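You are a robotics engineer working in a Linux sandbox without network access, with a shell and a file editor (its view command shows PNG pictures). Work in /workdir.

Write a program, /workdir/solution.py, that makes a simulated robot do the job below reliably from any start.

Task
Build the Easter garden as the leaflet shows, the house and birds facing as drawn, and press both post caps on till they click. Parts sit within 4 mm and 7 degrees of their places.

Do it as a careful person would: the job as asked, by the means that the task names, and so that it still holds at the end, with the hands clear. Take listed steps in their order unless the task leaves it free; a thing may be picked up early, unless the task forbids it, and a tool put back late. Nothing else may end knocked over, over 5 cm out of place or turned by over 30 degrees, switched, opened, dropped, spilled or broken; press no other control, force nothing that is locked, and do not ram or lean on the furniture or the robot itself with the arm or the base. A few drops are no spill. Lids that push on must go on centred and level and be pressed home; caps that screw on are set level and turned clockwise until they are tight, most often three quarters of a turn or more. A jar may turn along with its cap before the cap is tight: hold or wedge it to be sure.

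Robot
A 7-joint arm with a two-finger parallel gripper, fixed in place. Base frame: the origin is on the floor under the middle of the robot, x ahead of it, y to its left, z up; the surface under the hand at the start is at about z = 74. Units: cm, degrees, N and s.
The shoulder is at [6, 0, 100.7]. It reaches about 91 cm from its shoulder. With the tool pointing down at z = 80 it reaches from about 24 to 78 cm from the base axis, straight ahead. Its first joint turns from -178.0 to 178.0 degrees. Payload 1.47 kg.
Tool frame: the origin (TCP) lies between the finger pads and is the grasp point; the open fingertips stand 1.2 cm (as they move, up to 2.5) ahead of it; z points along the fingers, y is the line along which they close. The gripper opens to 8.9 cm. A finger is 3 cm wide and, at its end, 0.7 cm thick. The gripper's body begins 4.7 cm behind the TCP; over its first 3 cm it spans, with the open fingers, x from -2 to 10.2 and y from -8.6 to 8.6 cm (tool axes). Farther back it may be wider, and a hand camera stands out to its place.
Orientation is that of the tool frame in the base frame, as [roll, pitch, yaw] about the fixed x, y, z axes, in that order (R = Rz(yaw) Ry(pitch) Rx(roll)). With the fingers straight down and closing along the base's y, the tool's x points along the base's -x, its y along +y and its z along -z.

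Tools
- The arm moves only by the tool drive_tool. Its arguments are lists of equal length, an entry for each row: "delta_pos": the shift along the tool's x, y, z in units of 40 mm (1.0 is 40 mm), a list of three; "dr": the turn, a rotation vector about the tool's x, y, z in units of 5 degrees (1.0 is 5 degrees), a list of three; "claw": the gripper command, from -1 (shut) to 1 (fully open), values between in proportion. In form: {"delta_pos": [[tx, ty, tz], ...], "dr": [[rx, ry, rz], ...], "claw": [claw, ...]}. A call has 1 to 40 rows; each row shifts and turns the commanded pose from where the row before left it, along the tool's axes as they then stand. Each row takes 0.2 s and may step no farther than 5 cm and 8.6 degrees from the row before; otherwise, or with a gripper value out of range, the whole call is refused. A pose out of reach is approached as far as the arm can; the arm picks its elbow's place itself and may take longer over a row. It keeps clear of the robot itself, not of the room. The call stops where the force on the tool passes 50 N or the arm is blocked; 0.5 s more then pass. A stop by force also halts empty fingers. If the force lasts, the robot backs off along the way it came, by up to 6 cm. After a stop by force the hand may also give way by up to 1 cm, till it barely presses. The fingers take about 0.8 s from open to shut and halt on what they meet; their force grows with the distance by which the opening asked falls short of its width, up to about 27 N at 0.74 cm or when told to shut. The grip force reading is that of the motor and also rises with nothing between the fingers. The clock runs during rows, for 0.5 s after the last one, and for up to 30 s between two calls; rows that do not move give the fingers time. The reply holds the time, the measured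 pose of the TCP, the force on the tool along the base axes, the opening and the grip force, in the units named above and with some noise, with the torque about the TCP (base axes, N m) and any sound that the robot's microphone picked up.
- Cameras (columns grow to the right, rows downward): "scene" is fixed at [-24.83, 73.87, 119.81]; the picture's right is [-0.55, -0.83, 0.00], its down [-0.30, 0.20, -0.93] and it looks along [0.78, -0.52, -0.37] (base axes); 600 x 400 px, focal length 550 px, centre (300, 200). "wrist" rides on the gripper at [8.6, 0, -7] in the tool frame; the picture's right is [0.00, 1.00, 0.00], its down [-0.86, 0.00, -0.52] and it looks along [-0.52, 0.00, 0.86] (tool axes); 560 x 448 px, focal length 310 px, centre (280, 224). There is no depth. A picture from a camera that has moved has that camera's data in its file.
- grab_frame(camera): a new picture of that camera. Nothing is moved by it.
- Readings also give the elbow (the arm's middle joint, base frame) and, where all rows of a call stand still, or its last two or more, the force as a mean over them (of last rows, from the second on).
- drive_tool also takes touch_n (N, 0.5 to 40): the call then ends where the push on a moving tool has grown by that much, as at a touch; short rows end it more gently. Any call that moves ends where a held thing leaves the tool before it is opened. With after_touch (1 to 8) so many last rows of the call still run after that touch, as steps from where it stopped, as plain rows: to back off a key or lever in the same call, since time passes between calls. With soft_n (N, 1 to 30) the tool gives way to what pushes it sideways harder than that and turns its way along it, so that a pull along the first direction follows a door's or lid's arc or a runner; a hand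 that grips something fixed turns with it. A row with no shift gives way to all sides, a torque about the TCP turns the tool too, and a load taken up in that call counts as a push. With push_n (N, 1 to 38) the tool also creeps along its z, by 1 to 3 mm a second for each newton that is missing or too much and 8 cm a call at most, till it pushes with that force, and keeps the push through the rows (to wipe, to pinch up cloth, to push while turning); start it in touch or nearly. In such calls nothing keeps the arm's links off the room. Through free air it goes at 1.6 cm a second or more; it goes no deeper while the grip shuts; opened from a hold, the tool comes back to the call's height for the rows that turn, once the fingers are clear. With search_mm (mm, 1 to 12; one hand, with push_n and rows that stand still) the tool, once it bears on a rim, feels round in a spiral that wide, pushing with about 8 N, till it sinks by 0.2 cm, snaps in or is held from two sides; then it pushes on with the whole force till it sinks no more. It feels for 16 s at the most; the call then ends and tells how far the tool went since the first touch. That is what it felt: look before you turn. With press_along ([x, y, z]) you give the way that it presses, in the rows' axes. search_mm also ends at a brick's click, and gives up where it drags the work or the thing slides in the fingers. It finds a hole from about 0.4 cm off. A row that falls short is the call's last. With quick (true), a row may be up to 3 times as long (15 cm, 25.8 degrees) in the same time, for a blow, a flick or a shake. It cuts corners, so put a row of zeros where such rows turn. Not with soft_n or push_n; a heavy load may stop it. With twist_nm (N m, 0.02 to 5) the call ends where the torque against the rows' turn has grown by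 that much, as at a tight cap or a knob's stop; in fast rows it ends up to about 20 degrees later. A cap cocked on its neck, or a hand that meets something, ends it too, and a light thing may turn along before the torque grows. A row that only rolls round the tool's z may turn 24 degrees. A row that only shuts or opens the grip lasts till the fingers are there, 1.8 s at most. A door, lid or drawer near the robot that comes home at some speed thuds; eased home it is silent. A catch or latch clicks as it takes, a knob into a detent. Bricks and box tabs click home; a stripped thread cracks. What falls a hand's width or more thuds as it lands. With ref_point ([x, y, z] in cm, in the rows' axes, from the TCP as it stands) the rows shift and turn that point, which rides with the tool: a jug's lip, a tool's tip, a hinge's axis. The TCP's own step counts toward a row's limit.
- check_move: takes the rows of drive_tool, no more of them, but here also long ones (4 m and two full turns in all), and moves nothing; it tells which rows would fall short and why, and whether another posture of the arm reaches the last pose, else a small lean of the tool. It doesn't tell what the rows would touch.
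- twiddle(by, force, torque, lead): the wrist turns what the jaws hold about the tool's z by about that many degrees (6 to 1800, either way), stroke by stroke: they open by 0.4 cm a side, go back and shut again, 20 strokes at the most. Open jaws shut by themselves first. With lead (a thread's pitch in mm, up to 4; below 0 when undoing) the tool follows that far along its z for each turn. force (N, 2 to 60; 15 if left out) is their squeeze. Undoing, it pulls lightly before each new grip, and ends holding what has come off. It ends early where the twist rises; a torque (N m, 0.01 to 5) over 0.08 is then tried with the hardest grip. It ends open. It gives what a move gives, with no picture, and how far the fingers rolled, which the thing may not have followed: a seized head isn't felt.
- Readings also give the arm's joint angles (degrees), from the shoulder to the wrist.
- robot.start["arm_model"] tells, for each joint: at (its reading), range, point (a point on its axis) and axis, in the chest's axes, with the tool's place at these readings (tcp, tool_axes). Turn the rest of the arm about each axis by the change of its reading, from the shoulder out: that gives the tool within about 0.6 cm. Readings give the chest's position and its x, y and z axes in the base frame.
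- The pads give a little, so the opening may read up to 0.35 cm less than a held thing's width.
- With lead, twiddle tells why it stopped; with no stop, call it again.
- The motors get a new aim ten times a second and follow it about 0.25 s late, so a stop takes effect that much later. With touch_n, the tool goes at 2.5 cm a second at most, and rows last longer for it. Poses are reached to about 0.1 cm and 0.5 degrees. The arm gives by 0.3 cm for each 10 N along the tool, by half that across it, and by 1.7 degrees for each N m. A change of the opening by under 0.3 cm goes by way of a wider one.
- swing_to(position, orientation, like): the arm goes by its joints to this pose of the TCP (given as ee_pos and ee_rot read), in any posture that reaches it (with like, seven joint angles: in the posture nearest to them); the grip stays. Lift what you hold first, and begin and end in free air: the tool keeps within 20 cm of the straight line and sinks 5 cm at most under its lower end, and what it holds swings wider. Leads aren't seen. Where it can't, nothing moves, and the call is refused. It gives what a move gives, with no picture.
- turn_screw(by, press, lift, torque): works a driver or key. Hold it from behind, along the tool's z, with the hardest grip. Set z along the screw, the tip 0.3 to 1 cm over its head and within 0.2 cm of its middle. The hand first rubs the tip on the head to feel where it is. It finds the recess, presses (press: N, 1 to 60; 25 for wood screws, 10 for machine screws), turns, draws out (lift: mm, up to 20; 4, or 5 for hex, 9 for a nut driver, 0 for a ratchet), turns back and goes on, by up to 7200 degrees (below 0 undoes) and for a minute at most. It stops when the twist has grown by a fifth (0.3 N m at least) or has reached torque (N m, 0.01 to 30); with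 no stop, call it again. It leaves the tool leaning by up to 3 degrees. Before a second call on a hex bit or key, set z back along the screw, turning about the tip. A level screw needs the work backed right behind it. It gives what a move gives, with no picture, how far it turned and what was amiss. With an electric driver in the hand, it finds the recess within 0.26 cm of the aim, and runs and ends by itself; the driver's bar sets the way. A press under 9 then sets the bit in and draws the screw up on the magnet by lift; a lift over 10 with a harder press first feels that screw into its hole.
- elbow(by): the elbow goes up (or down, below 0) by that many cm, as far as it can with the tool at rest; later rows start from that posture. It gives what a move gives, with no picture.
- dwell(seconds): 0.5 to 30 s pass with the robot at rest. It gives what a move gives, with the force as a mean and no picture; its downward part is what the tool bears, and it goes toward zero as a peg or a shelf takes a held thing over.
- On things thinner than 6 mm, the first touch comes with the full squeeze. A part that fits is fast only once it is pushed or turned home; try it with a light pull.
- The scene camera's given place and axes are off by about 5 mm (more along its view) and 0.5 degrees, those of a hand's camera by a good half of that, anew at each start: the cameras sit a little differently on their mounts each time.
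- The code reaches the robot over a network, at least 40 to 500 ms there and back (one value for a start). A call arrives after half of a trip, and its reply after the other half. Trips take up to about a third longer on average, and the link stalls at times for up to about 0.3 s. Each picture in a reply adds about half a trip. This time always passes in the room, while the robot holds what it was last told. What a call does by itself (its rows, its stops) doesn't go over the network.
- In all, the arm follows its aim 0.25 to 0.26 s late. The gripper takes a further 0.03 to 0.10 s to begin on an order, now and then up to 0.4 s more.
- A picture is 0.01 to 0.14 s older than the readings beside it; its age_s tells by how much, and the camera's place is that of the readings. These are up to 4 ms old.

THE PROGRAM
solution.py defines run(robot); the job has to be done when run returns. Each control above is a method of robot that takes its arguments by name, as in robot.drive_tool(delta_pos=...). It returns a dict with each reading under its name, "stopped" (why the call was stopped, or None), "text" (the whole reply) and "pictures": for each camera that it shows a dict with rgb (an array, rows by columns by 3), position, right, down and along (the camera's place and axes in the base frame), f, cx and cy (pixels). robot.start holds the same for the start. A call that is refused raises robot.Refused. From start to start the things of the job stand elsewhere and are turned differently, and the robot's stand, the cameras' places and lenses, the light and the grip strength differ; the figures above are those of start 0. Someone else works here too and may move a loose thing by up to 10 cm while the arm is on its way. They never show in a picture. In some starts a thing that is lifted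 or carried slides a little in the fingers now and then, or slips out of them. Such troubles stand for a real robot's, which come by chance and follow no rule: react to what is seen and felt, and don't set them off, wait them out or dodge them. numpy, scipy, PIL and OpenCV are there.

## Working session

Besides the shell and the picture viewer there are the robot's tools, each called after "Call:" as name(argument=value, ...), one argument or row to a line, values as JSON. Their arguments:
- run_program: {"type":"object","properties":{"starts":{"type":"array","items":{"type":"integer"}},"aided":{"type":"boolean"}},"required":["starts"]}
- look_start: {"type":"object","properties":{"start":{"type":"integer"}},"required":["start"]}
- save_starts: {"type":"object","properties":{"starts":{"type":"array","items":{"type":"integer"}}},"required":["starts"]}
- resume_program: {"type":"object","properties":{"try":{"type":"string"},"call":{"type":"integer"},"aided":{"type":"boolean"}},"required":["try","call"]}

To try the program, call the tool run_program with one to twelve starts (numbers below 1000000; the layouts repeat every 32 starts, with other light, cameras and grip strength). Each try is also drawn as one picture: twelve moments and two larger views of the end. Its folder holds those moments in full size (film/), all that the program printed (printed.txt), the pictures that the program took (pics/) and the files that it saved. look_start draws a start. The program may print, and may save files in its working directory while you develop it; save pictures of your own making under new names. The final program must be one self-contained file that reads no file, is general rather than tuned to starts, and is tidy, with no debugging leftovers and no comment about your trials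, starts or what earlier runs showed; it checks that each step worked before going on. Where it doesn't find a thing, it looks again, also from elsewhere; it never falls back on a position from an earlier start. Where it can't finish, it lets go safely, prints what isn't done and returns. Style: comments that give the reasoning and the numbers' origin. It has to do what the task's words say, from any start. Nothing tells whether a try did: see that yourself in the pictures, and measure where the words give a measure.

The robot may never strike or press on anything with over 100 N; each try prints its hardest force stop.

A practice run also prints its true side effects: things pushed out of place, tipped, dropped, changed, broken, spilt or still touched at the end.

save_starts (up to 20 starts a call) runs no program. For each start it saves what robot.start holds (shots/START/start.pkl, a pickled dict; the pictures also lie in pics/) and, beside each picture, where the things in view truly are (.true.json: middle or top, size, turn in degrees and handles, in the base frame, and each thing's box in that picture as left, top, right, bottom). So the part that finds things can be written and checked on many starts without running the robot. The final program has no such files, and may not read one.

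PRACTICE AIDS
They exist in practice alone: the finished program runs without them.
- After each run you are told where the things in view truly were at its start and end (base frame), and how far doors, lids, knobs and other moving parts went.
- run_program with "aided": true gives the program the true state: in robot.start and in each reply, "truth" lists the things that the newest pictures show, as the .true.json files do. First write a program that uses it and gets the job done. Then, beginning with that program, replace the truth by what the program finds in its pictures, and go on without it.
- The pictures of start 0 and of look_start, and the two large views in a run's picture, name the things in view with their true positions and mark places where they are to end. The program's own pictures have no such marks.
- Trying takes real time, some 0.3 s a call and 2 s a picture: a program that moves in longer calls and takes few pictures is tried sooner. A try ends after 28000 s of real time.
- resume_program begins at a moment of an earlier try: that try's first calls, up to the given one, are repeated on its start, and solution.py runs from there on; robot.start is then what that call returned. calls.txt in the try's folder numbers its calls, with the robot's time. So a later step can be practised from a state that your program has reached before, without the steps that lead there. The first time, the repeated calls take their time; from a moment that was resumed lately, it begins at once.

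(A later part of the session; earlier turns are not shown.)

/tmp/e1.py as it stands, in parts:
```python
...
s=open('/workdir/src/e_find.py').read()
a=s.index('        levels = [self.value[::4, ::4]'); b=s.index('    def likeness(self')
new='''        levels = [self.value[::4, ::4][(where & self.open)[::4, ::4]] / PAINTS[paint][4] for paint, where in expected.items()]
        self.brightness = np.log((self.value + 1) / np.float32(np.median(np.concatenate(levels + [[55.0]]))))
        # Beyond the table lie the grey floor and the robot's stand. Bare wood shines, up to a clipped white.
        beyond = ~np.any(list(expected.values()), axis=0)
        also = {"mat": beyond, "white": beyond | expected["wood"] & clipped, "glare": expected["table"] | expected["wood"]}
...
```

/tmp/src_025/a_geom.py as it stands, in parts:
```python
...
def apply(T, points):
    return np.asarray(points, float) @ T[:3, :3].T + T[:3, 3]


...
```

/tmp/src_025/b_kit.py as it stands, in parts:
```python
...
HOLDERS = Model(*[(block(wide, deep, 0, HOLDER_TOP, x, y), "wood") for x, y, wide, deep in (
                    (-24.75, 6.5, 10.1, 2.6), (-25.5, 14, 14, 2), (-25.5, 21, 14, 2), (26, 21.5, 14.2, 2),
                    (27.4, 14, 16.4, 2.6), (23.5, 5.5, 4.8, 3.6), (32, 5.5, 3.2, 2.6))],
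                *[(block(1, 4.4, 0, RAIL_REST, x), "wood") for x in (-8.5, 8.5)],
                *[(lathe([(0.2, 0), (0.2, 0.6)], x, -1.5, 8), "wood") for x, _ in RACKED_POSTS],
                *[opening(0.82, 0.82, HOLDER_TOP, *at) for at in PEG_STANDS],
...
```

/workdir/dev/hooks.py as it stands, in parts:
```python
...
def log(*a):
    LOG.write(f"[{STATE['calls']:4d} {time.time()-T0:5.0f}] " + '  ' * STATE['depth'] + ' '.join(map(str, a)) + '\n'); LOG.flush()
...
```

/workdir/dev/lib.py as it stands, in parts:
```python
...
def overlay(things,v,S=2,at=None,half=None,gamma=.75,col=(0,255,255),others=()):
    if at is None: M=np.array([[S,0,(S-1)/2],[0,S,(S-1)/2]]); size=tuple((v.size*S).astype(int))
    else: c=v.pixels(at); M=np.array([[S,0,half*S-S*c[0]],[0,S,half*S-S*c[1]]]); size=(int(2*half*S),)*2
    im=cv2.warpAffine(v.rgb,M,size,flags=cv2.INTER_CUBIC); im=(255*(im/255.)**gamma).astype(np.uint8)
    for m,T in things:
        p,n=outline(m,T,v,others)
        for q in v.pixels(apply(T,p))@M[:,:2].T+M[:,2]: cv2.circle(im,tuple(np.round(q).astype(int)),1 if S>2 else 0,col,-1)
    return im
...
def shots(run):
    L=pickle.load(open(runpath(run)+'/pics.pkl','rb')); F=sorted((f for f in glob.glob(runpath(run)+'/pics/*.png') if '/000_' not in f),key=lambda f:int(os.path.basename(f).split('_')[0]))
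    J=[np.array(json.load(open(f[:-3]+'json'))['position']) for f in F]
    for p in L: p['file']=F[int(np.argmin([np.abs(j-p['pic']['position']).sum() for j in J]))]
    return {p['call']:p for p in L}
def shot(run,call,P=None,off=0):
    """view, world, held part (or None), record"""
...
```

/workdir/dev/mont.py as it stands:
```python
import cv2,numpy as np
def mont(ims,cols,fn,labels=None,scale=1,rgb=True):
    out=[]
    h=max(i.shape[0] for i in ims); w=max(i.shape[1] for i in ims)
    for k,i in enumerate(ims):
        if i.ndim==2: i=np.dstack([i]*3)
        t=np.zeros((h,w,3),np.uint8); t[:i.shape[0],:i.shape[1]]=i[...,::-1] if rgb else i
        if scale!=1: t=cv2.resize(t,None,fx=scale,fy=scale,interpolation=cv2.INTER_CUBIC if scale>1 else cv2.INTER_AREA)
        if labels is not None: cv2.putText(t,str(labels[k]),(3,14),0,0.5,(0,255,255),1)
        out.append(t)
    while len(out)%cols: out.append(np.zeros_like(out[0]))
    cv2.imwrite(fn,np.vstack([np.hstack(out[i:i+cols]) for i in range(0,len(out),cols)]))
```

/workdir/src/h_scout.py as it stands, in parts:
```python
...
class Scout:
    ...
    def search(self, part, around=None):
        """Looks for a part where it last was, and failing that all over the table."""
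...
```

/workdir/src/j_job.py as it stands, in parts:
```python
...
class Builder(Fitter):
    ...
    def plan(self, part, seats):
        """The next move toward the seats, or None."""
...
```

```bash
cd /workdir/dev; cat > t69.py <<'E'
from lib import *
run=sys.argv[1]; P=shots(run); ims=[];lab=[]
for k in eval(sys.argv[2]):
    v,W,part,p=shot(run,k,P)
    th=[(HOLDERS,W.holders.T)]
    at=apply(W.kit,eval(sys.argv[3]))
    if part is not None: th.append((part.model,p['T']@p['held']))
    ims.append(overlay([],v,3,at,66,gamma=.8)); lab.append(str(k))
    ims.append(overlay(th,v,3,at,66,gamma=.8)); lab.append(str(k))
mont(ims,4,'../v/a.png',lab)
E
OMP_NUM_THREADS=1 python3 -W ignore t69.py 26s18 "[709,730,824,843]" "(32,5.5,2.5)" && echo ok
```

```text
ok
```

View /workdir/v/a.png

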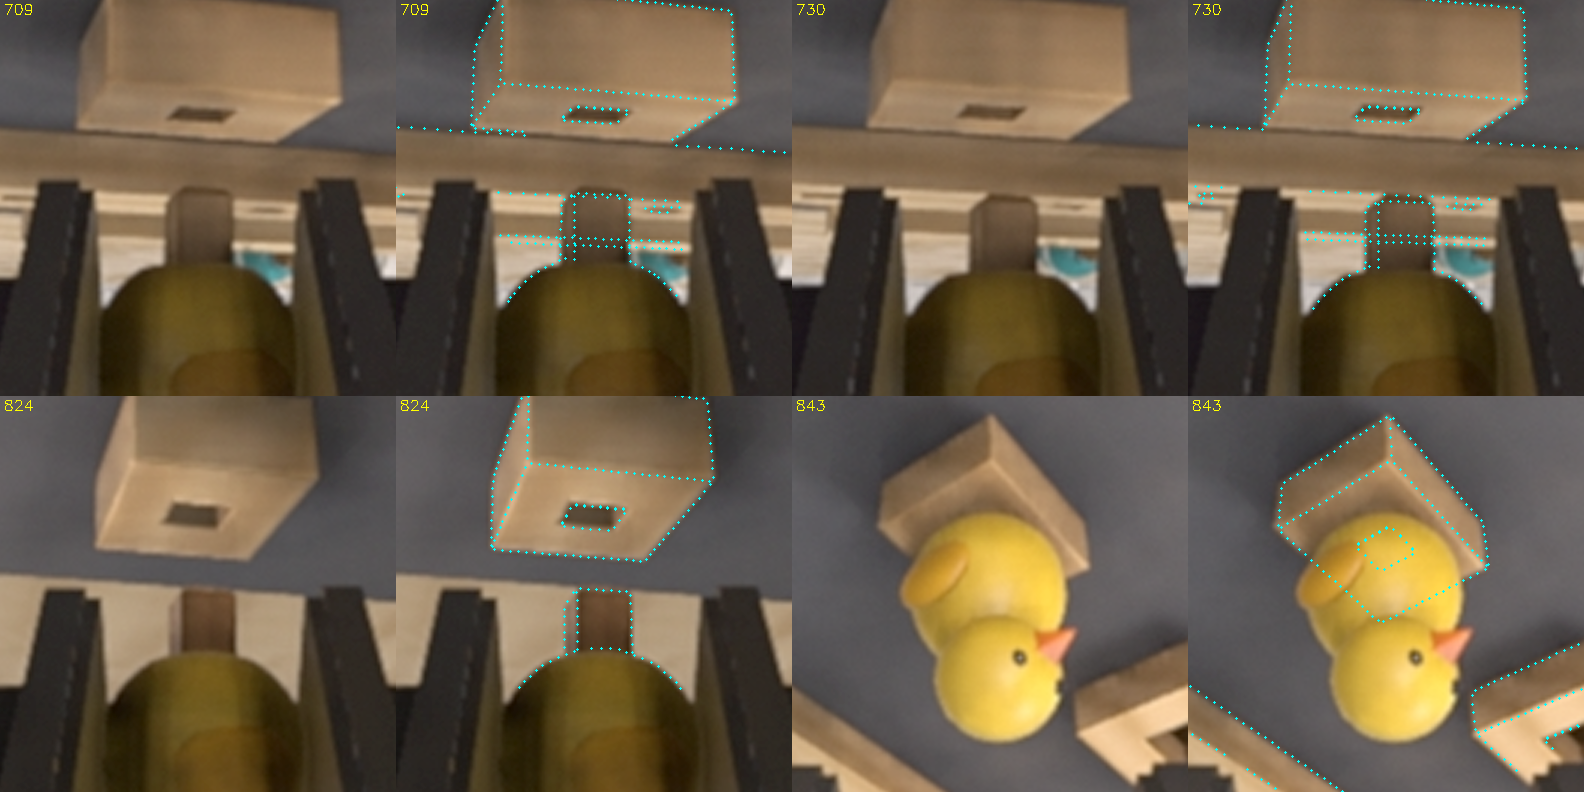

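```bash
cd /workdir; awk '/==== 19 egg move 0/,/inspect all/' runs/026_start18/log.txt | grep -v "^\[[ 0-9]*\] *\. " | cut -c1-200; python3 -W ignore dev/sumlog.py 26s23 | grep -vE "^[0-9]+/[0-9]+s [0-9]+ [a-z ]+#0 \[plate c[0-9.]+ w[0-9.]+ l[0-9/]+\]rr\.{1,3}$" | cut -c1-400
```

```text
[ 885  1265] work_on ==== 19 egg move 0
[ 892  1273]   identify -> egg [23.34 27.06  0.73] tilt 105 yaw -151 sup 0.84 paint 1.8 area 23.0 merit 98.4
[ 892  1308]   plan -> to mat [15.41  1.15  1.55] tilt 96 yaw 49 cost 21.8 risk 3.3 w 2.60 open 3.4 lean 30/40 cam [0.2 0.8 0.5] [ 0.3 -0.7  0.6] tcp [-1.89  0.55  1.78]
[ 895  1319]     last_look -> [ 0. -0. -0.]
[ 899  1322]   pick -> gap 2.51 of 2.6 off [-0.01 -0.   -0.04]
[ 905  1329]   regard -> True foot moved [-0.24 -0.06  0.35] turn(tool) [0.1 4.  1.4] spin 1.1
[ 905  1329]   replan now
[ 912  1338] work_on ==== 19 egg move 1
[ 920  1346]   identify -> egg [16.31 -0.86  1.41] tilt 100 yaw 136 sup 0.96 paint 1.9 area 24.5 merit 117.8
[ 920  1375]   plan -> to holders [32.   5.5  0.2] tilt 0 yaw 90 cost 12.8 risk 2.8 w 2.60 open 3.4 lean 62/38 cam [-0.1  0.5  0.9] [ 0.1 -0.8 -0.6] tcp [-1.52 -0.17  3.7 ]
[ 926  1389]     last_look -> [0.   0.   0.01]
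[ 930  1392]   pick -> gap 2.57 of 2.6 off [ 0.01  0.   -0.01]
[ 934  1397]   regard -> True foot moved [-0.06  0.03  0.2 ] turn(tool) [0.3 0.7 2.1] spin -1.8
[ 937  1400]     regard -> True foot moved [ 0.03  0.04 -0.02] turn(tool) [-6.7  0.3 -7. ] spin 9.7
[ 940  1407]     sink -> aim [ 0. -0.] 0.0 hover [0.01 0.01 1.38] end [ 0.07 -0.01  0.93] 0.0 F [ 0.  -0.3  2. ]
[ 941  1410]     sink -> HARD aim [ 0.07 -0.01] 0.0 hover [ 0.07 -0.01  0.93] end [ 0.06 -0.01  0.92] 0.2 F [-0.5  0.6  1.9]
[ 945  1417]     sink -> aim [0.02 0.01] 0.2 hover [ 0.02 -0.01  1.46] end [ 0.07 -0.01  0.92] 0.3 F [1.  0.  1.5]
[ 946  1421]     sink -> HARD aim [ 0.07 -0.01] 0.3 hover [ 0.07 -0.01  0.92] end [ 0.07 -0.02  0.92] 0.2 F [0.2 1.3 1.8]
[ 950  1428]     sink -> aim [ 0.05 -0.02] 1.0 hover [-0.   -0.01  1.38] end [ 0.08 -0.    0.92] 0.7 F [0.5 0.4 1.9]
[ 951  1431]     sink -> HARD aim [ 0.08 -0.  ] 0.7 hover [ 0.08 -0.    0.92] end [ 0.08 -0.    0.92] 0.8 F [-0.1  0.9  0.8]
[ 954  1434]     regard -> True foot moved [ 0.   -0.02 -0.  ] turn(tool) [ 0.3 -0.3 -0.1] spin -0.1
[ 957  1441]     sink -> aim [ 0. -0.] 0.0 hover [ 0.1  -0.    1.36] end [ 0.05 -0.02  0.89] 0.1 F [1.2 0.3 0.4]
[ 958  1445]     sink -> HARD aim [ 0.05 -0.02] 0.1 hover [ 0.05 -0.02  0.89] end [ 0.05 -0.02  0.88] 0.2 F [-0.2  0.2  0.6]
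[ 962  1452]     sink -> aim [ 0.07 -0.02] -1.0 hover [ 0.05 -0.01  1.39] end [ 0.07 -0.    0.93] -0.9 F [-0.9 -0.4  1.8]
[ 963  1455]     sink -> HARD aim [ 0.07 -0.  ] -0.9 hover [ 0.07 -0.    0.93] end [0.06 0.   0.93] -0.9 F [-0.5 -0.2  1.1]
[ 968  1463]     sink -> aim [ 0.07 -0.01] 2.5 hover [ 0.13 -0.03  1.35] end [ 0.08 -0.01  0.9 ] 2.1 F [0.  0.1 1.3]
[ 969  1468]     sink -> HARD aim [ 0.08 -0.01] 2.1 hover [ 0.08 -0.01  0.9 ] end [ 0.15 -0.01  0.89] 2.3 F [0.1 0.2 0.5]
[ 972  1472]     regard -> True foot moved [ 0.08  0.01 -0.08] turn(tool) [0.5 2.1 0.9] spin -1.1
[ 975  1480]     sink -> aim [ 0. -0.] 0.0 hover [0.   0.03 1.33] end [ 0.04 -0.05  0.93] 0.0 F [-0.8  0.   0. ]
[ 976  1484]     sink -> HARD aim [ 0.04 -0.05] 0.0 hover [ 0.04 -0.05  0.93] end [ 0.04 -0.03  0.91] 0.2 F [0.7 0.5 1.4]
[ 980  1491]     sink -> aim [0.14 0.05] -1.4 hover [0.08 0.03 1.42] end [ 0.01 -0.01  0.93] -1.6 F [0.6 0.1 0.9]
[ 981  1494]     sink -> HARD aim [ 0.01 -0.01] -1.6 hover [ 0.01 -0.01  0.93] end [ 0.02 -0.01  0.93] -1.6 F [0.3 0.8 0.6]
[ 985  1501]     sink -> aim [0.26 0.03] 0.5 hover [ 0.22 -0.03  1.33] end [0.28 0.   1.03] 0.6 F [-0.3 -1.2  0.6]
[ 989  1510]     sink -> aim [ 0.04 -0.02] 14.2 hover [-0.03 -0.03  1.35] end [ 0.03 -0.01  0.23] 14.4 F [-0.1  0.6  1.2]
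[ 993  1513] work_on ==== 19 egg move 2
[ 993  1516]   plan -> to plate [ 9.71 10.82  0.87] tilt 0 yaw 0 cost 1.4 risk 0.7 w 2.60 open 3.4 lean 20/20 cam [ 0.4  0.9 -0.3] [ 0.7 -0.6 -0.3] tcp [ 0.1  -0.08  4.14]
[ 996  1519]       track -> holders True [0.1  0.02] -0.17
[ 996  1519]     last_look -> [ 0.16  0.06 -0.03]
[1000  1522]     SETBACK in pick the fingers didn't get it
[1000  1522]   SETBACK in work_on the fingers didn't get it
[1000  1522] work_on ==== 19 egg move 3
[1007  1529]   identify -> egg [31.98  5.53  2.51] tilt 0 yaw 113 sup 0.92 paint 1.6 area 20.4 merit 89.4
[1007  1532]   plan -> to plate [ 9.65 10.76  0.89] tilt 0 yaw 0 cost 1.5 risk 0.7 w 2.60 open 3.4 lean 20/20 cam [ 0.1  0.9 -0.3] [ 0.8 -0.4 -0.3] tcp [ 0.11 -0.05  4.14]
[1010  1535]     last_look -> [-0.    0.01 -0.01]
[1014  1539]   pick -> gap 2.57 of 2.6 off [ 0.06 -0.   -0.  ]
[1017  1543]     track -> plate True [-0.18  0.03] 0.17
[1017  1543]   regard -> True foot moved [-0.09  0.03  0.19] turn(tool) [ 6.8  0.2 20.7] spin -21.8
[1017  1543]   replan now
[1019  1547]     track -> plate True [0.14 0.07] -0.28
[1019  1547]   regard -> True foot moved [ 0.01 -0.05  0.  ] turn(tool) [0.7 0.1 0.2] spin -0.5
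[1022  1550]     regard -> True foot moved [-0.02 -0.01  0.01] turn(tool) [ 0.4 -0.2  0.3] spin -0.5
[1027  1564]     sink -> aim [-0. -0.] -0.0 hover [-0.04 -0.1   1.43] end [-0.18  0.02 -0.06] -0.1 F [-4.5 -3.4  8.8]
[1032  1568]     track -> plate True [-0.01  0.01] 0.31
[1032  1568]   standing -> egg -0.03 n1 [-0.04 -0.   -0.03] turn 0.6
[1032  1568] inspect all
## 26s23

107/151s 3 picket#0 [plate c0.0 w0.50 l0/0]r R(-0.16,0.00,0.27;-2,s-0). hs:True^
134/195s 4 picket#0 [plate c0.0 w0.50 l0/0] R(-0.25,-0.07,0.18;-3,s-0) replan nowr. hs:True^. hs:True^. hs:True^r. hs:True^.^.
224/349s 6 picket#0 [plate c0.0 w0.50 l0/0] R(-0.16,-0.07,0.02;-2,s-0)r.^..
254/396s 7 picket#0 [plate c0.0 w0.50 l0/0]rr....
306/466s 9 cap#0 [plate c2.6 w2.02 l0/0] R(-0.14,-0.07,-0.12;-0,s-0)r..
373/576s 11 house#0 [plate c5.8 w4.80 l34/34] ref ref ref ref ref R(-0.19,-0.03,0.12;1,s0)r.
513/770s 15 purple tulip#0 [mat c9.6 w2.15 l14/9] R(-0.13,-0.05,-0.09;0,s-0)
538/815s 15 purple tulip#1 [plate c4.3 w2.15 l50/33]rr.
606/912s 17 chick#0 [holders c7.7 w2.90 l20/20] R(-0.07,-0.08,-0.12;0,s-4)r.
641/972s 17 chick#1 [plate c1.7 w2.90 l20/20]rr.
712/1066s 19 egg#0 [plate c1.5 w2.60 l20/20] R(-0.11,-0.15,0.18;-1,s-0)r..^ inspect all
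end 1139s
```

```bash
cd /workdir; cat src/h_scout.py src/f_arm.py src/e_world.py
```

```text
# ---------------------------------------------------------------------------------------------
# Going about and looking
# ---------------------------------------------------------------------------------------------

class Setback(Exception):
    """Something didn't go as planned; the step begins again from what is seen then."""


class NoWay(Setback):
    """The arm can't get to a pose."""


class Scout:
    """Takes the hand from place to place, and keeps the world up to date with its camera."""

    TALLEST = 8.0  # no part reaches higher over the mat, however it lies
    SURVEY = ((-30, 8), (-10, -2), (14, 2), (36, -2), (48, 10), (38, 24), (24, 24))  # overlapping views of the mat and its surroundings

    def __init__(self, robot):
        self.robot, self.arm, self.rng = robot, Arm(robot), np.random.default_rng(0)
        self.router = Router(self.arm.kinematics)
        self.world = None
        self.part, self.held = None, None  # what is in the hand, and its pose in the tool's frame
        self.gripped, self.grip = None, None  # that pose when the fingers shut on it, and their gap then
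        self.lay = None  # its pose before it was lifted

    def load(self, gap=None):
        """The points that ride with the tool."""
        gap = self.arm.gap if gap is None else gap
        points = [HAND, both_sides(FINGER, gap)[0], both_sides(KNUCKLE, gap)[0]]
        return np.vstack(points + ([apply(self.held, self.part.model.skin)] if self.part else []))

    def go_on(self):
        """After a move that should meet nothing."""
        if self.arm.stopped:
            raise Setback("the arm stopped: " + self.arm.stopped)

    def open_to(self, gap, relief):
        """Sets the empty fingers, high enough for them to meet nothing."""
        arm = self.arm
        if abs(arm.asked_gap - gap) > 0.01:
            clear = raised(relief, arm.aim, np.vstack([self.load(), self.load(gap)]))
            if clear[2, 3] > arm.aim[2, 3] + 1:
                arm.line(clear)
            arm.set_gap(gap)

    def travel(self, T, relief, sag=0.0):
        """Up, over and down to T. What the hand holds may hang lower than thought by `sag`."""
        arm, load = self.arm, self.load()
        load = np.vstack([load, load[len(HAND):] - sag * arm.aim[2, :3]]) if sag else load
        clear = raised(relief, arm.aim, load)
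        if clear[2, 3] > arm.aim[2, 3] + 0.3:
            arm.line(clear)
            self.go_on()
        for refusals in range(4):
            swings = self.router.route(relief, arm.q, arm.T, raised(relief, T, load), load, refusals)
            if swings is None:
                break
            try:
                for swing in swings:
                    arm.swing(*swing)
                    self.go_on()
            except self.robot.Refused:
                continue
            if arm.aim[2, 3] > T[2, 3] + 0.1:
                arm.line(T, touch_n=6)
                self.go_on()
            return
        raise NoWay("no way there")

    def views_of(self, points, distances, count, slant, skip=(), cautious=False):
        """Pictures of some points. Cautious, the hand stays over whatever may lie about unseen."""
        world = self.world
        relief = Relief(world.kit, world.shapes(), self.TALLEST) if cautious else world.relief()
        if self.part is None:
            self.open_to(Arm.WIDEST, relief)
        views = []
        for T in self.router.viewpoints(self.arm, relief, world.screens(*skip), points, self.load(), distances, count, slant):
            with contextlib.suppress(NoWay):
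                self.travel(T, relief)
                views.append(self.arm.look())
        return views

    def find_plate(self):
        """The plate's rough pose and the picture of it, taken high over the green things that the scene camera sees."""
        arm = self.arm
        scene = View(self.robot.grab_frame(camera="scene")["pictures"]["scene"], np.eye(4))
        ahead = [turn(UP, a)[:2, 0] * 48 for a in (0, 35, -35, 70, -70)]
        for middle in [patch.mean(0) for patch in green_patches(scene)[:2]] + ahead:
            for _ in range(2):  # the second look is centred on the green that the first one shows
                T = arm.looking(np.r_[middle, TABLE_Z], -UP, 45, np.r_[middle, 0], 8)
                q, reached = arm.kinematics.inverse(T)
                if not reached[0]:
                    break
                try:
                    arm.swing(T, q[0])
                except self.robot.Refused:
                    break
                view = arm.look()
                plate, patches = plate_in(view), green_patches(view)
                if plate is not None:
                    return plate, view
                if not patches:
                    break
                middle = patches[0].mean(0)
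        raise Setback("the plate wasn't found")

    def get_bearings(self):
        """Finds the kit, corrects the camera's mount on the plate, and notes where every part lies."""
        self.arm.mount[:] = np.eye(4)
        plate, view = self.find_plate()
        self.world = world = World(plate, [view])
        world.leaflet.T = find_leaflet([Evidence(view, world)], world, self.rng)
        views = [view] + self.views_of(apply(plate, PLATE.corners), (27, 32), 3, 35, [world.plate], cautious=True)
        plate, support = calibrate(plate, views, world.screens(world.plate))
        if support < 0.7 or len(views) < 3:
            raise Setback("the pictures of the plate don't agree")
        leaflet, self.world = world.leaflet, World(plate, views)
        world, self.world.leaflet = self.world, leaflet
        views += self.survey()
        self.track(world.holders, views)
        leaflet.T = None
        leaflet.T = find_leaflet([Evidence(view, world) for view in views], world, self.rng)
        for part in [p for p in world.parts if p.T is None and not self.identify(p, views)]:
            with contextlib.suppress(Setback):  # it is looked for again when its turn comes
                self.search(part)

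    def survey(self, spots=SURVEY, slant=0):
        return [view for at in spots
                for view in self.views_of(apply(self.world.kit, [(*at, 0)]), (36, 42), 1, slant, self.world.parts, cautious=True)]

    def track(self, carrier, views):
        """Follows the plate or the holders, which lie loose on the table. Tells whether the views show it."""
        others = self.world.screens(carrier) + ([(self.part.model, self.arm.T @ self.held)] if self.part else [])

        def fitted(T):
            level = near(T, carrier.model.middle, (0.3, 0.3, 0.01), (0.01, 0.01, 1.5))
            return fit(carrier.model, T, views, level, (7, 4, 2.5, 1.5), others)

        T, support = fitted(carrier.T)
        if support < 0.6:
            T, support = max((fitted(shifted(carrier.T, by)) for by in box((-0.7, 0, 0.7), (-0.7, 0, 0.7), (0,))), key=lambda f: f[1])
        if support > 0.5:
            self.world.shift(carrier, T)
        return support > 0.5

    def refind_plate(self):
        world = self.world
        views = self.views_of(apply(world.plate.T, [PLATE.middle]), (42,), 1, 0, world.things(), cautious=True)
        if not self.track(world.plate, views):
            plate, view = self.find_plate()
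            world.shift(world.plate, shifted(plate, (world.kit[2, 3] - plate[2, 3]) * UP))
            self.track(world.plate, [view])

    def identify(self, part, views, around=None, within=np.inf, thorough=False):
        """Looks for a part in the views, and notes where it lies. Gives the sighting, if there is one."""
        world = self.world
        evidences, others = [Evidence(view, world, [part]) for view in views], world.screens(part)
        sightings = [] if part.T is None else [Sighting(part.model, part.T, evidences, others)]
        for rank, place in enumerate(spot(part.model, evidences, world, around, within)[:8]):
            if rank >= 2 and any(s.holds and s.support > 0.7 for s in sightings):
                break
            sightings.append(recognise(part.model, place, evidences, world, others, self.rng))
        if not sightings:
            return None
        rough = max(sightings, key=lambda s: (s.holds, s.merit))
        best = rough if rough.holds and not thorough else refine(part.model, rough, evidences, others)
        if not (rough.holds or best.holds):
            return None
        part.T = best.T
        return best

    def search(self, part, around=None):
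        """Looks for a part where it last was, and failing that all over the table."""
        def found_near(place):
            return self.identify(part, self.views_of(place[None], (32, 38), 3, 25, cautious=True), place, 20)

        part.T = part.carrier = None
        if around is not None and found_near(around):
            return
        # Each search looks from new places, behind the plate and at the mat's far left too.
        spots = np.array(self.SURVEY + ((4, 22), (-18, 24), (-42, 14))) + self.rng.uniform(-4, 4, 2)
        views = self.survey(spots, self.rng.uniform(0, 35))
        if self.identify(part, views):
            return
        if not any(map(found_near, spot(part.model, [Evidence(view, self.world) for view in views], self.world)[:3])):
            part.put_off += 1
            raise Setback("it is nowhere to be seen")

    def locate(self, part):
        """Measures a loose part's pose from close by, and sees to it that its neighbours are as noted."""
        for _ in range(3):
            if part.T is None:
                self.search(part, part.lost_at)
            place = apply(part.T, part.model.core.middle)
            views = self.views_of(apply(part.T, part.model.corners), (20, 25, 31), 3, 35, [part])
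            if len(views) < 2 or not self.identify(part, views, place, 12, thorough=True):
                self.search(part, place)
            elif np.linalg.norm(apply(part.T, part.model.core.middle) - place) < 4:  # else it was at the pictures' edge
                self.review(views, part)
                return views
        raise Setback("its pose stays unclear")

    def review(self, views, but):
        """Checks the other loose parts that the views show, and looks for those that are gone."""
        world = self.world
        for part in [p for p in world.parts if p is not but and p.T is not None and p.carrier is None]:
            place = apply(part.T, part.model.core.middle)
            showing = [view for view in views if view.shows(view.pixels(place), 25)]
            if len(showing) < 2:
                continue
            sighting = Sighting(part.model, part.T, [Evidence(view, world, [part]) for view in showing], world.screens(part))
            if sighting.holds and sighting.support > 0.6:
                part.T = sighting.T
            elif sighting.area > part.model.radius ** 2 and not self.identify(part, views, place, 14):
                self.search(part, place)


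# ---------------------------------------------------------------------------------------------
# Moving the arm
# ---------------------------------------------------------------------------------------------

class Arm:
    """The robot's controls in terms of poses. Rows add to the commanded pose, so that is kept as `aim`."""

    WIDEST = 8.88
    GIVE = np.array([0.015, 0.015, 0.03])  # cm per N across and along the tool

    def __init__(self, robot):
        self.robot, self.kinematics = robot, Kinematics(robot.start)
        self.clicks = 0  # heard so far
        self.read(robot.start)
        self.aim, self.asked_gap, self.mount = self.T, self.gap, np.eye(4)
        self.camera = inv(self.T) @ camera_pose(robot.start["pictures"]["wrist"])

    def read(self, reply):
        self.T = pose(reply["ee_pos"], Rotation.from_euler("xyz", reply["ee_rot"], degrees=True).as_matrix())
        self.q, self.force = np.array(reply["joint angles"], float), np.array(reply["force"], float)
        self.gap, self.stopped = reply["finger_gap"], reply["stopped"]
        self.clicks += bool(re.search("heard:.*(snap|click)", reply["text"]))

    def swing(self, T, q):
        """Goes by the joints to T in the posture q. A wide turn that the robot refuses is made in halves."""
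        orientation = Rotation.from_matrix(T[:3, :3]).as_euler("xyz", degrees=True)
        try:
            self.read(self.robot.swing_to(position=T[:3, 3].tolist(), orientation=orientation.tolist(), like=q.tolist()))
            self.aim = self.T if self.stopped else T
        except self.robot.Refused:
            if np.abs(q - self.q).max() < 40:
                raise
            half = (self.q + q) / 2
            self.swing(self.kinematics.forward(half)[0][0], half)
            if not self.stopped:
                self.swing(T, q)

    def drive(self, shifts, turns, **options):
        """Rows in cm and degrees."""
        claw = float(np.clip(2 * self.asked_gap / self.WIDEST - 1, -1, 1))
        self.read(self.robot.drive_tool(delta_pos=(np.array(shifts) / 4).tolist(), dr=(np.array(turns) / 5).tolist(),
                                        claw=[claw] * len(shifts), **options))
        if self.stopped:
            load = self.force @ self.T[:3, :3] * (np.linalg.norm(self.force) > 3)
            self.aim = self.T @ pose(-self.GIVE * load)

    def line(self, T, step=1.5, **options):
        """Goes straight to T in rows of `step` cm (0.2 s each)."""
        move = inv(self.aim) @ T
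        twist = Rotation.from_matrix(move[:3, :3]).as_rotvec()
        rows = int(np.clip(np.ceil(max(np.linalg.norm(move[:3, 3]) / step, np.degrees(np.linalg.norm(twist)) / 4)), 1, 40))
        shifts = Rotation.from_rotvec(np.outer(np.arange(rows), -twist / rows)).apply(move[:3, 3] / rows)
        self.aim = T
        self.drive(shifts, [np.degrees(twist) / rows] * rows, **options)

    def rise(self, height, step=1.5, **options):
        self.line(shifted(self.aim, height * UP), step, **options)

    def set_gap(self, gap):
        self.asked_gap = min(gap, self.WIDEST)
        self.line(self.aim)

    def look(self):
        """The arm never quite rests, so the tool's pose is taken anew from the picture's."""
        picture = self.robot.grab_frame(camera="wrist")["pictures"]["wrist"]
        self.T = camera_pose(picture) @ inv(self.camera)
        return View(picture, self.mount, self.T, self.gap)

    def looking(self, target, along, distance, top, lift=0.0):
        """The tool's pose for the camera to look at the target, the picture's top toward `top`.

        `lift` (degrees) puts the target above the picture's middle, away from the fingers.
        """
        right = unit(np.cross(along, top))
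        axes = np.array([right, np.cross(along, right), along]).T @ turn(X_AXIS, -lift)
        return pose(target - distance * along, axes) @ inv(self.camera)


# ---------------------------------------------------------------------------------------------
# What is known about the table
# ---------------------------------------------------------------------------------------------

class Thing:
    """Something on the table. T is None while its place is unknown or it is in the hand."""

    def __init__(self, name, model, T=None, carrier=None):
        self.name, self.model, self.T = name, model, T
        self.carrier = carrier  # the plate or the holders, if it stands in one of their holes
        self.lost_at = None  # where it left the fingers
        self.fetched = False  # whether it lies in the open, where the hand has put it
        self.shunned = []  # the tool's poses at grasps that failed
        self.put_off = 0  # how often it was out of sight or out of the hand's reach


class Seat:
    """A pose for a part on a carrier, how deep the part goes in there, and a cost for choosing it."""

    def __init__(self, carrier, on_carrier, depth=0.0, cost=0.0):
        self.carrier, self.on_carrier, self.depth, self.cost = carrier, on_carrier, depth, cost

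    @property
    def T(self):
        return self.carrier.T @ self.on_carrier


class Relief:
    """The height of everything on the table, on a grid in the kit's frame."""

    CELL = 0.1
    LOW, HIGH = np.array([-70.0, -25.0]), np.array([70.0, 65.0])

    def __init__(self, kit, shapes, floor=-MAT_THICKNESS):
        self.from_base, self.wider = inv(kit), {}
        self.size = ((self.HIGH - self.LOW) / self.CELL).round().astype(int)
        self.heights = np.full(self.size, kit[2, 3] + floor, np.float32)
        for model, T in shapes:
            for solid in model.bulk:
                self.add(solid, self.from_base @ T, kit[2, 3])

    def add(self, solid, T, base):
        cells = (apply(T, solid.points)[:, :2] - self.LOW) / self.CELL
        low, high = np.clip([np.floor(cells.min(0)), np.ceil(cells.max(0)) + 1], 0, self.size).astype(int)
        if (high <= low).any():
            return
        covered = np.zeros(high - low, np.uint8)
        cv2.fillConvexPoly(covered, cv2.convexHull((16 * (cells - low)[:, ::-1]).round().astype(np.int32)), 1, shift=4)
        i, j = np.array(np.nonzero(covered)) + low[:, None]
        normals = solid.planes[:, :3] @ T[:3, :3].T
        upper = normals[:, 2] > 0.1
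        normals, offsets = normals[upper], solid.planes[upper, 3] - normals[upper] @ T[:3, 3]
        top = (-((np.c_[i, j] * self.CELL + self.LOW) @ normals[:, :2].T + offsets) / normals[:, 2]).min(1)
        self.heights[i, j] = np.maximum(self.heights[i, j], top + base)

    def at(self, points, margin=0.0):
        """The greatest height within `margin` of each point."""
        pooled = 5 if margin > 1 else 1  # wide margins make do with a coarser grid
        if margin not in self.wider:
            heights = cv2.dilate(self.heights, np.ones((pooled, pooled), np.uint8))[::pooled, ::pooled]
            width = 2 * round(margin / (pooled * self.CELL)) + 1
            self.wider[margin] = cv2.dilate(heights, cv2.getStructuringElement(cv2.MORPH_ELLIPSE, (width, width)))
        cells = points @ np.float32(self.from_base[:2, :3].T) + np.float32(self.from_base[:2, 3] - self.LOW)
        cells = np.clip(cells / (pooled * self.CELL) + 0.5, 0, np.float32(self.size // pooled - 1)).astype(np.int32)
        return self.wider[margin][cells[..., 0], cells[..., 1]]


class World:
    """The kit as it comes: posts and pickets in their racks, the rail on its rests, the rest loose."""

    def __init__(self, plate, views):
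        kit = plate @ inv(PLATE_AT)
        self.mat, self.holders = Thing("mat", MAT, kit), Thing("holders", HOLDERS, kit)
        self.plate, self.leaflet = Thing("plate", PLATE, plate), Thing("leaflet", LEAFLET)
        self.parts = [Thing(NAMES[model], model, kit @ pose((*at, z)), self.holders) for model, places, z in (
            (POST, RACKED_POSTS, HOLDER_TOP - PEG), (PICKET, RACKED_PICKETS, HOLDER_TOP - SOCKET),
            (RAIL, [(0, 0)], RAIL_REST)) for at in places]
        # Large and plain parts come first: once found, they no longer pass for others.
        self.parts += [Thing(NAMES[model], model) for model in (ROOF, HOUSE, HEN, CHICK, CHICK, EGG, CAP, CAP, *TULIPS.values())]
        self.ground = Relief(kit, self.shapes(*self.parts))
        # The mat is grey, so its colour in the pictures is the tint of the light and the camera.
        bare = apply(kit, box(np.arange(-37.0, 38), (-5, -3, 3, 24.5), (0,)))
        seen = np.vstack([view.rgb[tuple(pixels[view.shows(pixels)].astype(int).T[::-1])]
                          for view in views for pixels in [view.pixels(bare)]])
        self.tint = np.median(seen / (seen.mean(1, keepdims=True) + 1e-3), axis=0)

    @property
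    def kit(self):
        return self.holders.T

    def things(self, *skip):
        return [t for t in (self.mat, self.holders, self.plate, self.leaflet, *self.parts) if t.T is not None and t not in skip]

    def shapes(self, *skip):
        return [(t.model, t.T) for t in self.things(*skip)]

    def screens(self, *skip):
        """The shapes that can hide something."""
        return self.shapes(self.mat, *skip)

    def relief(self, *skip):
        return Relief(self.kit, self.shapes(*skip))

    def shift(self, carrier, T):
        """Puts the plate or the holders at T, with all that stands in them."""
        change = T @ inv(carrier.T)
        for thing in self.things():
            if carrier in (thing, thing.carrier) or (thing is self.mat and carrier is self.holders):
                thing.T = change @ thing.T
        self.ground = self.relief(self.leaflet, *self.parts)
```

```bash
cd /workdir; awk '/==== 19 egg move 2/,/==== 19 egg move 3/' runs/026_start18/log.txt | cut -c1-200; sed -n 990,1003p runs/026_start18/calls.txt | cut -c1-250
cat > dev/t70.py <<'E'
import glob,re
for f in sorted(glob.glob('/workdir/runs/02[0-9]_*/log.txt')):
    cur=None; seq=[]
    def flush():
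        if cur and re.search('hen|chick|egg|post',cur) and sum(s.startswith('H') for s in seq)>=1 and len(seq)>2: print(f.split('/')[3],cur,' '.join(seq))
    for l in open(f):
        m=re.search(r'==== (.*)',l)
        if m: flush(); cur=m.group(1); seq=[]
        m=re.search(r'plan(_aside)? -> (ROUGH )?to (\w+).*lean (\S+)',l)
        if m: cur+=' '+m.group(3)+' '+m.group(4)
        m=re.search(r'sink -> (HARD )?aim .*end \[\s*(\S+)\s+(\S+)\s+(\S+)\s*\] (\S+)',l)
        if m: seq.append(('H' if m.group(1) else f'({float(m.group(2)):.2f},{float(m.group(3)):.2f},{float(m.group(5)):.0f})')+m.group(4))
        m=re.search(r'regard -> .*spin (\S+)',l)
        if m: seq.append('r'+str(round(float(m.group(1)))))
    flush()
E
python3 dev/t70.py | cut -c1-700
```

```text
[ 993  1513] work_on ==== 19 egg move 2
[ 993  1516]   plan -> to plate [ 9.71 10.82  0.87] tilt 0 yaw 0 cost 1.4 risk 0.7 w 2.60 open 3.4 lean 20/20 cam [ 0.4  0.9 -0.3] [ 0.7 -0.6 -0.3] tcp [ 0.1  -0.08  4.14]
[ 996  1519]       track -> holders True [0.1  0.02] -0.17
[ 996  1519]     last_look -> [ 0.16  0.06 -0.03]
[ 997  1520]     . 4 F [0.0, -0.8, 0.0] gap 3.36  |  | out of reach, approached as far as the arm can: row 3 (row 3: the arm is stretched; short by 0.8 cm and 1.0 degrees)
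[1000  1522]     SETBACK in pick the fingers didn't get it
[1000  1522]   SETBACK in work_on the fingers didn't get it
[1000  1522] work_on ==== 19 egg move 3
990 1697.0 s drive_tool
991 1698.0 s drive_tool
992 1699.6 s drive_tool
993 1700.6 s drive_tool
994 1704.2 s drive_tool
995 1706.6 s swing_to
996 1706.7 s grab_frame
997 1708.3 s drive_tool
998 1710.1 s drive_tool
999 1711.5 s drive_tool
1000 1713.0 s drive_tool
1001 1714.5 s drive_tool
1002 1716.2 s swing_to
1003 1716.3 s grab_frame
020_start13 0 post move 0 plate 0/0 r0 r0 (0.08,-0.05,0)0.86 H0.84 (0.03,-0.01,0)0.89 H0.87 (0.02,0.07,0)0.95 H0.95 r0 (-0.06,-0.05,-0)0.88 r0 (-0.04,0.04,-0)0.99 (0.02,-0.01,0)-0.03
020_start14 0 post move 0 plate 0/0 r0 r0 (0.02,0.05,0)0.97 H-0.01
020_start14 17 chick move 1 holders 60/42 r-4 r0 (-0.02,0.02,-0)1.07 (0.09,0.01,1)1.16 (-0.01,-0.00,0)0.36 H0.36
020_start3 1 post move 0 plate 0/0 r0 r0 (0.02,-0.01,-0)0.96 H0.02
020_start3 16 hen move 4 plate 0/0 r0 r0 (-0.05,0.03,0)0.93 H0.94 (-0.02,-0.02,-0)0.96 H-0.06
020_start3 19 egg move 0 plate 20/20 r4 r0 (0.06,0.07,-0)0.98 H0.97 (0.05,0.01,0)1.05 (0.02,0.06,0)0.98 H0.98 (0.02,0.07,1)0.96 H0.98 (0.01,0.06,1)0.97 H-0.06
020_start5 19 egg move 1 plate 60/26 r4 r0 (-0.07,-0.03,-0)1.04 (0.11,0.03,-0)0.96 H-0.08
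021_start11 16 hen move 0 plate 0/0 r0 r0 (0.02,0.03,-0)0.96 H0.96 (-0.10,0.04,-0)1.11 (0.11,-0.01,1)-0.01
021_start12 1 post move 0 plate 0/0 r0 r0 (-0.01,0.00,-0)0.95 H-0.07
021_start12 16 hen move 0 holders 20/20 r0 r0 (-0.03,-0.01,-0)0.91 H0.88 (-0.18,0.02,-0)0.91 H0.91 (-0.03,-0.05,-0)0.88 r0 (-0.11,0.07,0)0.88 H0.88 (-0.20,-0.01,-1)0.89 H0.91 (-0.11,-0.02,1)0.88 H0.88 r0 (-0.07,0.10,0)0.9 H0.89 (-0.18,-0.01,-1)0.89 H0.89 (-0.16,-0.10,-0)0.9 H0.89 r0
021_start12 18 chick move 1 plate 20/20 r-1 r0 (-0.15,0.05,-0)1.13 (0.05,-0.01,1)1.09 (0.12,-0.10,0)1.16 (-0.08,0.10,-0)1.08 H0.07
021_start15 19 egg move 1 plate 60/26 r-2 r10 (0.12,0.08,-0)1.09 (-0.11,-0.02,-0)1. H1. (0.07,0.03,-0)1.08 (-0.11,-0.01,-0)1.02 H1.02 (0.00,0.01,0)1.06 (-0.15,-0.06,-0)1.03 (-0.06,0.07,-0)1.06 (-0.06,-0.12,0)1.08 r3 (0.05,0.01,0)1.06 (-0.10,0.04,-0)1.07 (0.17,-0.06,-1)1.07 (0.00,-0.09,0)1.07 (-0.17,-0.01,1)1.02 (0.03,0.16,0)1.07 (0.28,0.01,-1)1.07 (-0.13,0.06,-1)1.08 r-14 r9 r-2 (0.12,0.05,0)1.06 (-0.04,0.02,0)1.06 (0.14,0.05,0)1.06 (-0.09,-0.13,0)1.06 (-0.02,0.05,0)1.06 (0.08,-0.01,-0)1.06 (-0.18,0.03,0)1.06 (0.09,-0.07,1)1.06 r0 (-0.01,-0.00,0)1.08 (0.13,0.06,1)1.07 (-0.14,-0.02,0)1.01 H1. (-0.14,-0.01,0)1.04 (0.00,-0.04,0)1.09 (-0.16,0.06,-2)1.07 (-0.20,-0.06,1)1. H1. (-0.04,0.02,-2)1.07 
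021_start16 17 chick move 3 holders 60/38 r7 r0 (-0.05,-0.11,0)0.34 H0.34
021_start8 17 chick move 2 holders 30/68 r0 r0 (0.04,0.01,0)0.91 H0.91 (-0.11,0.04,-0)1. (0.09,0.07,-0)0.85 H0.24
021_start8 19 egg move 0 plate 20/20 r-3 r0 (-0.03,-0.02,0)0.98 H0.98 (0.03,-0.05,0)0.99 (-0.03,0.01,-0)0.97 H0.97 (0.02,0.09,-0)0.98 H0.97 (-0.09,-0.16,-0)0.88 H0.86 (-0.06,-0.01,-0)0.97 H0.94 (0.00,-0.00,-0)0.99 (-0.08,-0.11,1)0.89 H0.87 r0 (0.06,-0.05,0)0.97 H0.96 (-0.10,-0.11,-0)0.94 H0.93 (0.11,-0.05,-1)0.97 H0.97 (-0.12,-0.17,-1)0.87 H-0.13
025_start19 18 chick move 0 holders 30/30 r-8 r0 (-0.10,0.01,-0)1.14 (0.00,-0.04,0)1.01 H0.19
025_start19 19 egg move 0 plate 20/20 r1 r5 (-0.00,0.05,0)1. (0.06,0.11,-0)0.96 H-0.05
025_start20 16 hen move 0 plate 0/0 r0 r0 (0.02,0.08,-0)0.89 H0.91 (0.13,0.06,0)0.83 H0.81 (0.13,0.07,0)0.84 H0.13
025_start20 17 chick move 5 holders 30/67 r-2 r0 (0.05,-0.00,-0)0.74 H0.18
025_start20 19 egg move 0 plate 20/20 r-3 r0 (0.04,0.09,-0)0.95 H-0.08
025_start21 16 hen move 0 plate 0/0 r0 r0 (-0.08,0.02,-0)0.95 H0.92 (0.06,0.09,-0)1.01 (-0.09,-0.03,-0)0.91 H-0.06
025_start21 17 chick move 0 holders 30/35 r0 r0 (-0.01,0.03,0)0.66 H0.66 (-0.02,-0.02,0)0.71 H0.67 (-0.01,0.01,1)0.7 H0.69 r0 (0.08,0.02,0)0.72 H0.65 (-0.02,-0.07,-0)0.75 H0.74 (-0.03,0.02,-2)0.67 H0.68 r0 (-0.04,0.05,-0)1.08 (0.02,-0.10,-3)1.13 (0.10,0.09,-3)1.08 (0.09,0.24,-2)1.18 (0.01,-0.01,-0)1.06 H1.08 (-0.08,-0.01,-3)1.1 H1.1 (0.02,-0.02,-3)1.06 H1.04 (-0.05,-0.06,4)1.15 r1
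025_start21 19 egg move 0 plate 20/20 r1 r7 (-0.02,0.01,0)1.05 (-0.04,0.02,0)1.04 (-0.09,-0.14,-0)0.96 H-0.06
025_start22 19 egg move 0 plate 20/20 r-1 r0 (0.01,0.04,0)1.01 (-0.07,0.07,0)0.96 H0.95 (-0.09,0.10,1)-0.06
026_start18 18 chick move 4 holders 58/43 r0 r1 (0.05,-0.05,0)0.89 H0.89 (0.03,0.03,0)0.97 H0.95 (0.04,0.03,0)0.95 H0.94 (0.05,-0.02,-1)0.9 H0.89 r0 (-0.08,-0.01,-0)1.17 (0.05,-0.09,0)0.86 H0.85 (0.05,-0.11,0)0.86 H0.79 (0.07,-0.17,-0)0.82 H0.81 r0 (0.03,-0.05,-0)1.03 (-0.02,0.15,1)1.13 (0.08,-0.16,1)0.81 H0.79 (0.09,-0.16,1)0.8 H0.78 (0.06,-0.14,4)0.73 H0.71 r-4
026_start18 18 chick move 5 holders 66/34 r0 r0 (-0.00,0.05,-0)0.52 H0.51
026_start18 19 egg move 1 holders 62/38 r-2 r10 (0.07,-0.01,0)0.93 H0.92 (0.07,-0.01,0)0.92 H0.92 (0.08,-0.00,1)0.92 H0.92 r0 (0.05,-0.02,0)0.89 H0.88 (0.07,-0.00,-1)0.93 H0.93 (0.08,-0.01,2)0.9 H0.89 r-1 (0.04,-0.05,0)0.93 H0.91 (0.01,-0.01,-2)0.93 H0.93 (0.28,0.00,1)1.03 (0.03,-0.01,14)0.23
026_start23 19 egg move 0 plate 20/20 r0 r-2 (0.06,0.05,-0)1.05 (-0.00,-0.11,-1)0.96 H-0.06
```

```bash
cd /workdir; grep -c "out of reach" runs/02*/log.txt | grep -v ":0"; grep -h -A2 "out of reach" runs/02*/log.txt | cut -c1-250 | head -70; grep -B3 "SETBACK in pick the fingers" runs/021_start11/log.txt runs/025_start17/log.txt | cut -c1-220
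```

```text
runs/025_start19/log.txt:2
runs/025_start20/log.txt:1
runs/025_start21/log.txt:3
runs/026_start18/log.txt:1
[ 707  1252]   . F [-1.2, -0.4, -0.6] gap 3.88  |  | out of reach, approached as far as the arm can: row 2 (row 2: the arm is stretched; short by 0.4 cm and 0.0 degrees)
[ 708  1253] work_on ==== 18 chick move 1
[ 708  1254]   plan -> to plate [ 3.32 10.39  0.9 ] tilt 0 yaw -90 cost 1.7 risk 1.3 w 2.90 open 3.9 lean 20/20 cam [-0.6  0.7 -0.3] [-0.7 -0.6 -0.3] tcp [ 0.41 -0.5   4.05]
[ 710  1255]     . F [-0.3, -0.7, -0.7] gap 3.88  |  | out of reach, approached as far as the arm can: row 1 (row 1: the arm is stretched; short by 0.5 cm and 0.0 degrees)
[ 714  1257]       track -> holders True [0.08 0.04] -0.00
[ 714  1257]     last_look -> [ 0.08  0.19 -0.01]
--
[ 872  1355] . F [-0.5, 0.6, -0.6] gap 8.85  |  | out of reach, approached as far as the arm can: row 6 (row 6: the arm is stretched; short by 1.3 cm and 0.0 degrees)
[ 872  1355] end
--
[ 359   672]   . F [-0.2, -0.8, -0.4] gap 3.99  |  | out of reach, approached as far as the arm can: row 7 (row 7: the arm is stretched; short by 1.5 cm and 0.0 degrees)
[ 359   672]   SETBACK in work_on no way there
[ 359   672] recover holding
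--
[ 818  1580]   . F [-0.1, -1.1, 0.6] gap 3.68  |  | out of reach, approached as far as the arm can: row 4 (row 4: the arm is stretched; short by 0.9 cm and 0.0 degrees)
[ 819  1580] work_on ==== 17 chick move 2
[ 819  1581]   plan -> to plate [-4.77 10.1   0.89] tilt 0 yaw -90 cost 1.9 risk 1.3 w 2.90 open 3.8 lean 20/20 cam [ 0.9 -0.  -0.3] [-0.  -0.9 -0.3] tcp [ 0.65 -0.01  4.05]
[ 821  1582]     . F [0.2, -0.1, 0.2] gap 3.81  |  | out of reach, approached as far as the arm can: row 1 (row 1: the arm is stretched; short by 0.7 cm and 0.0 degrees)
[ 827  1586]       track -> holders True [-0.09 -0.04] 0.10
[ 827  1586]     last_look -> [ 0.06 -0.27 -0.  ]
--
[ 997  1520]     . 4 F [0.0, -0.8, 0.0] gap 3.36  |  | out of reach, approached as far as the arm can: row 3 (row 3: the arm is stretched; short by 0.8 cm and 1.0 degrees)
[1000  1522]     SETBACK in pick the fingers didn't get it
[1000  1522]   SETBACK in work_on the fingers didn't get it
runs/021_start11/log.txt-[ 368   657]   identify -> roof [41.06  3.34  1.26] tilt 6 yaw -56 sup 0.89 paint 2.7 area 86.2 merit 465.8
runs/021_start11/log.txt-[ 368   658]   plan -> to plate [-9.16 15.18  6.6 ] tilt 0 yaw 0 cost 0.4 risk 0.3 w 4.80 open 5.6 lean 5/3 cam [-0.6  0.8 -0. ] [-1.  -0.  -0.1] tcp [-0.08  0.    2.6 ]
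runs/021_start11/log.txt-[ 371   663]     last_look -> [ 0.   -0.    0.01]
runs/021_start11/log.txt:[ 377   668]     SETBACK in pick the fingers didn't get it
--
runs/025_start17/log.txt-[ 268   461]   identify -> cap [-17.6   -1.     1.05] tilt 0 yaw -72 sup 0.96 paint 2.6 area 11.8 merit 64.7
runs/025_start17/log.txt-[ 268   471]   plan -> to plate [-12.01  20.61   6.42] tilt 0 yaw -45 cost 1.4 risk 1.4 w 2.02 open 2.8 lean 0/0 cam [-0.4  0.9 -0. ] [-0.8  0.6  0. ] tcp [-0.45 -0.05  2.86]
runs/025_start17/log.txt-[ 271   476]     last_look -> [-0.  0. -0.]
runs/025_start17/log.txt:[ 277   479]     SETBACK in pick the fingers didn't get it
```

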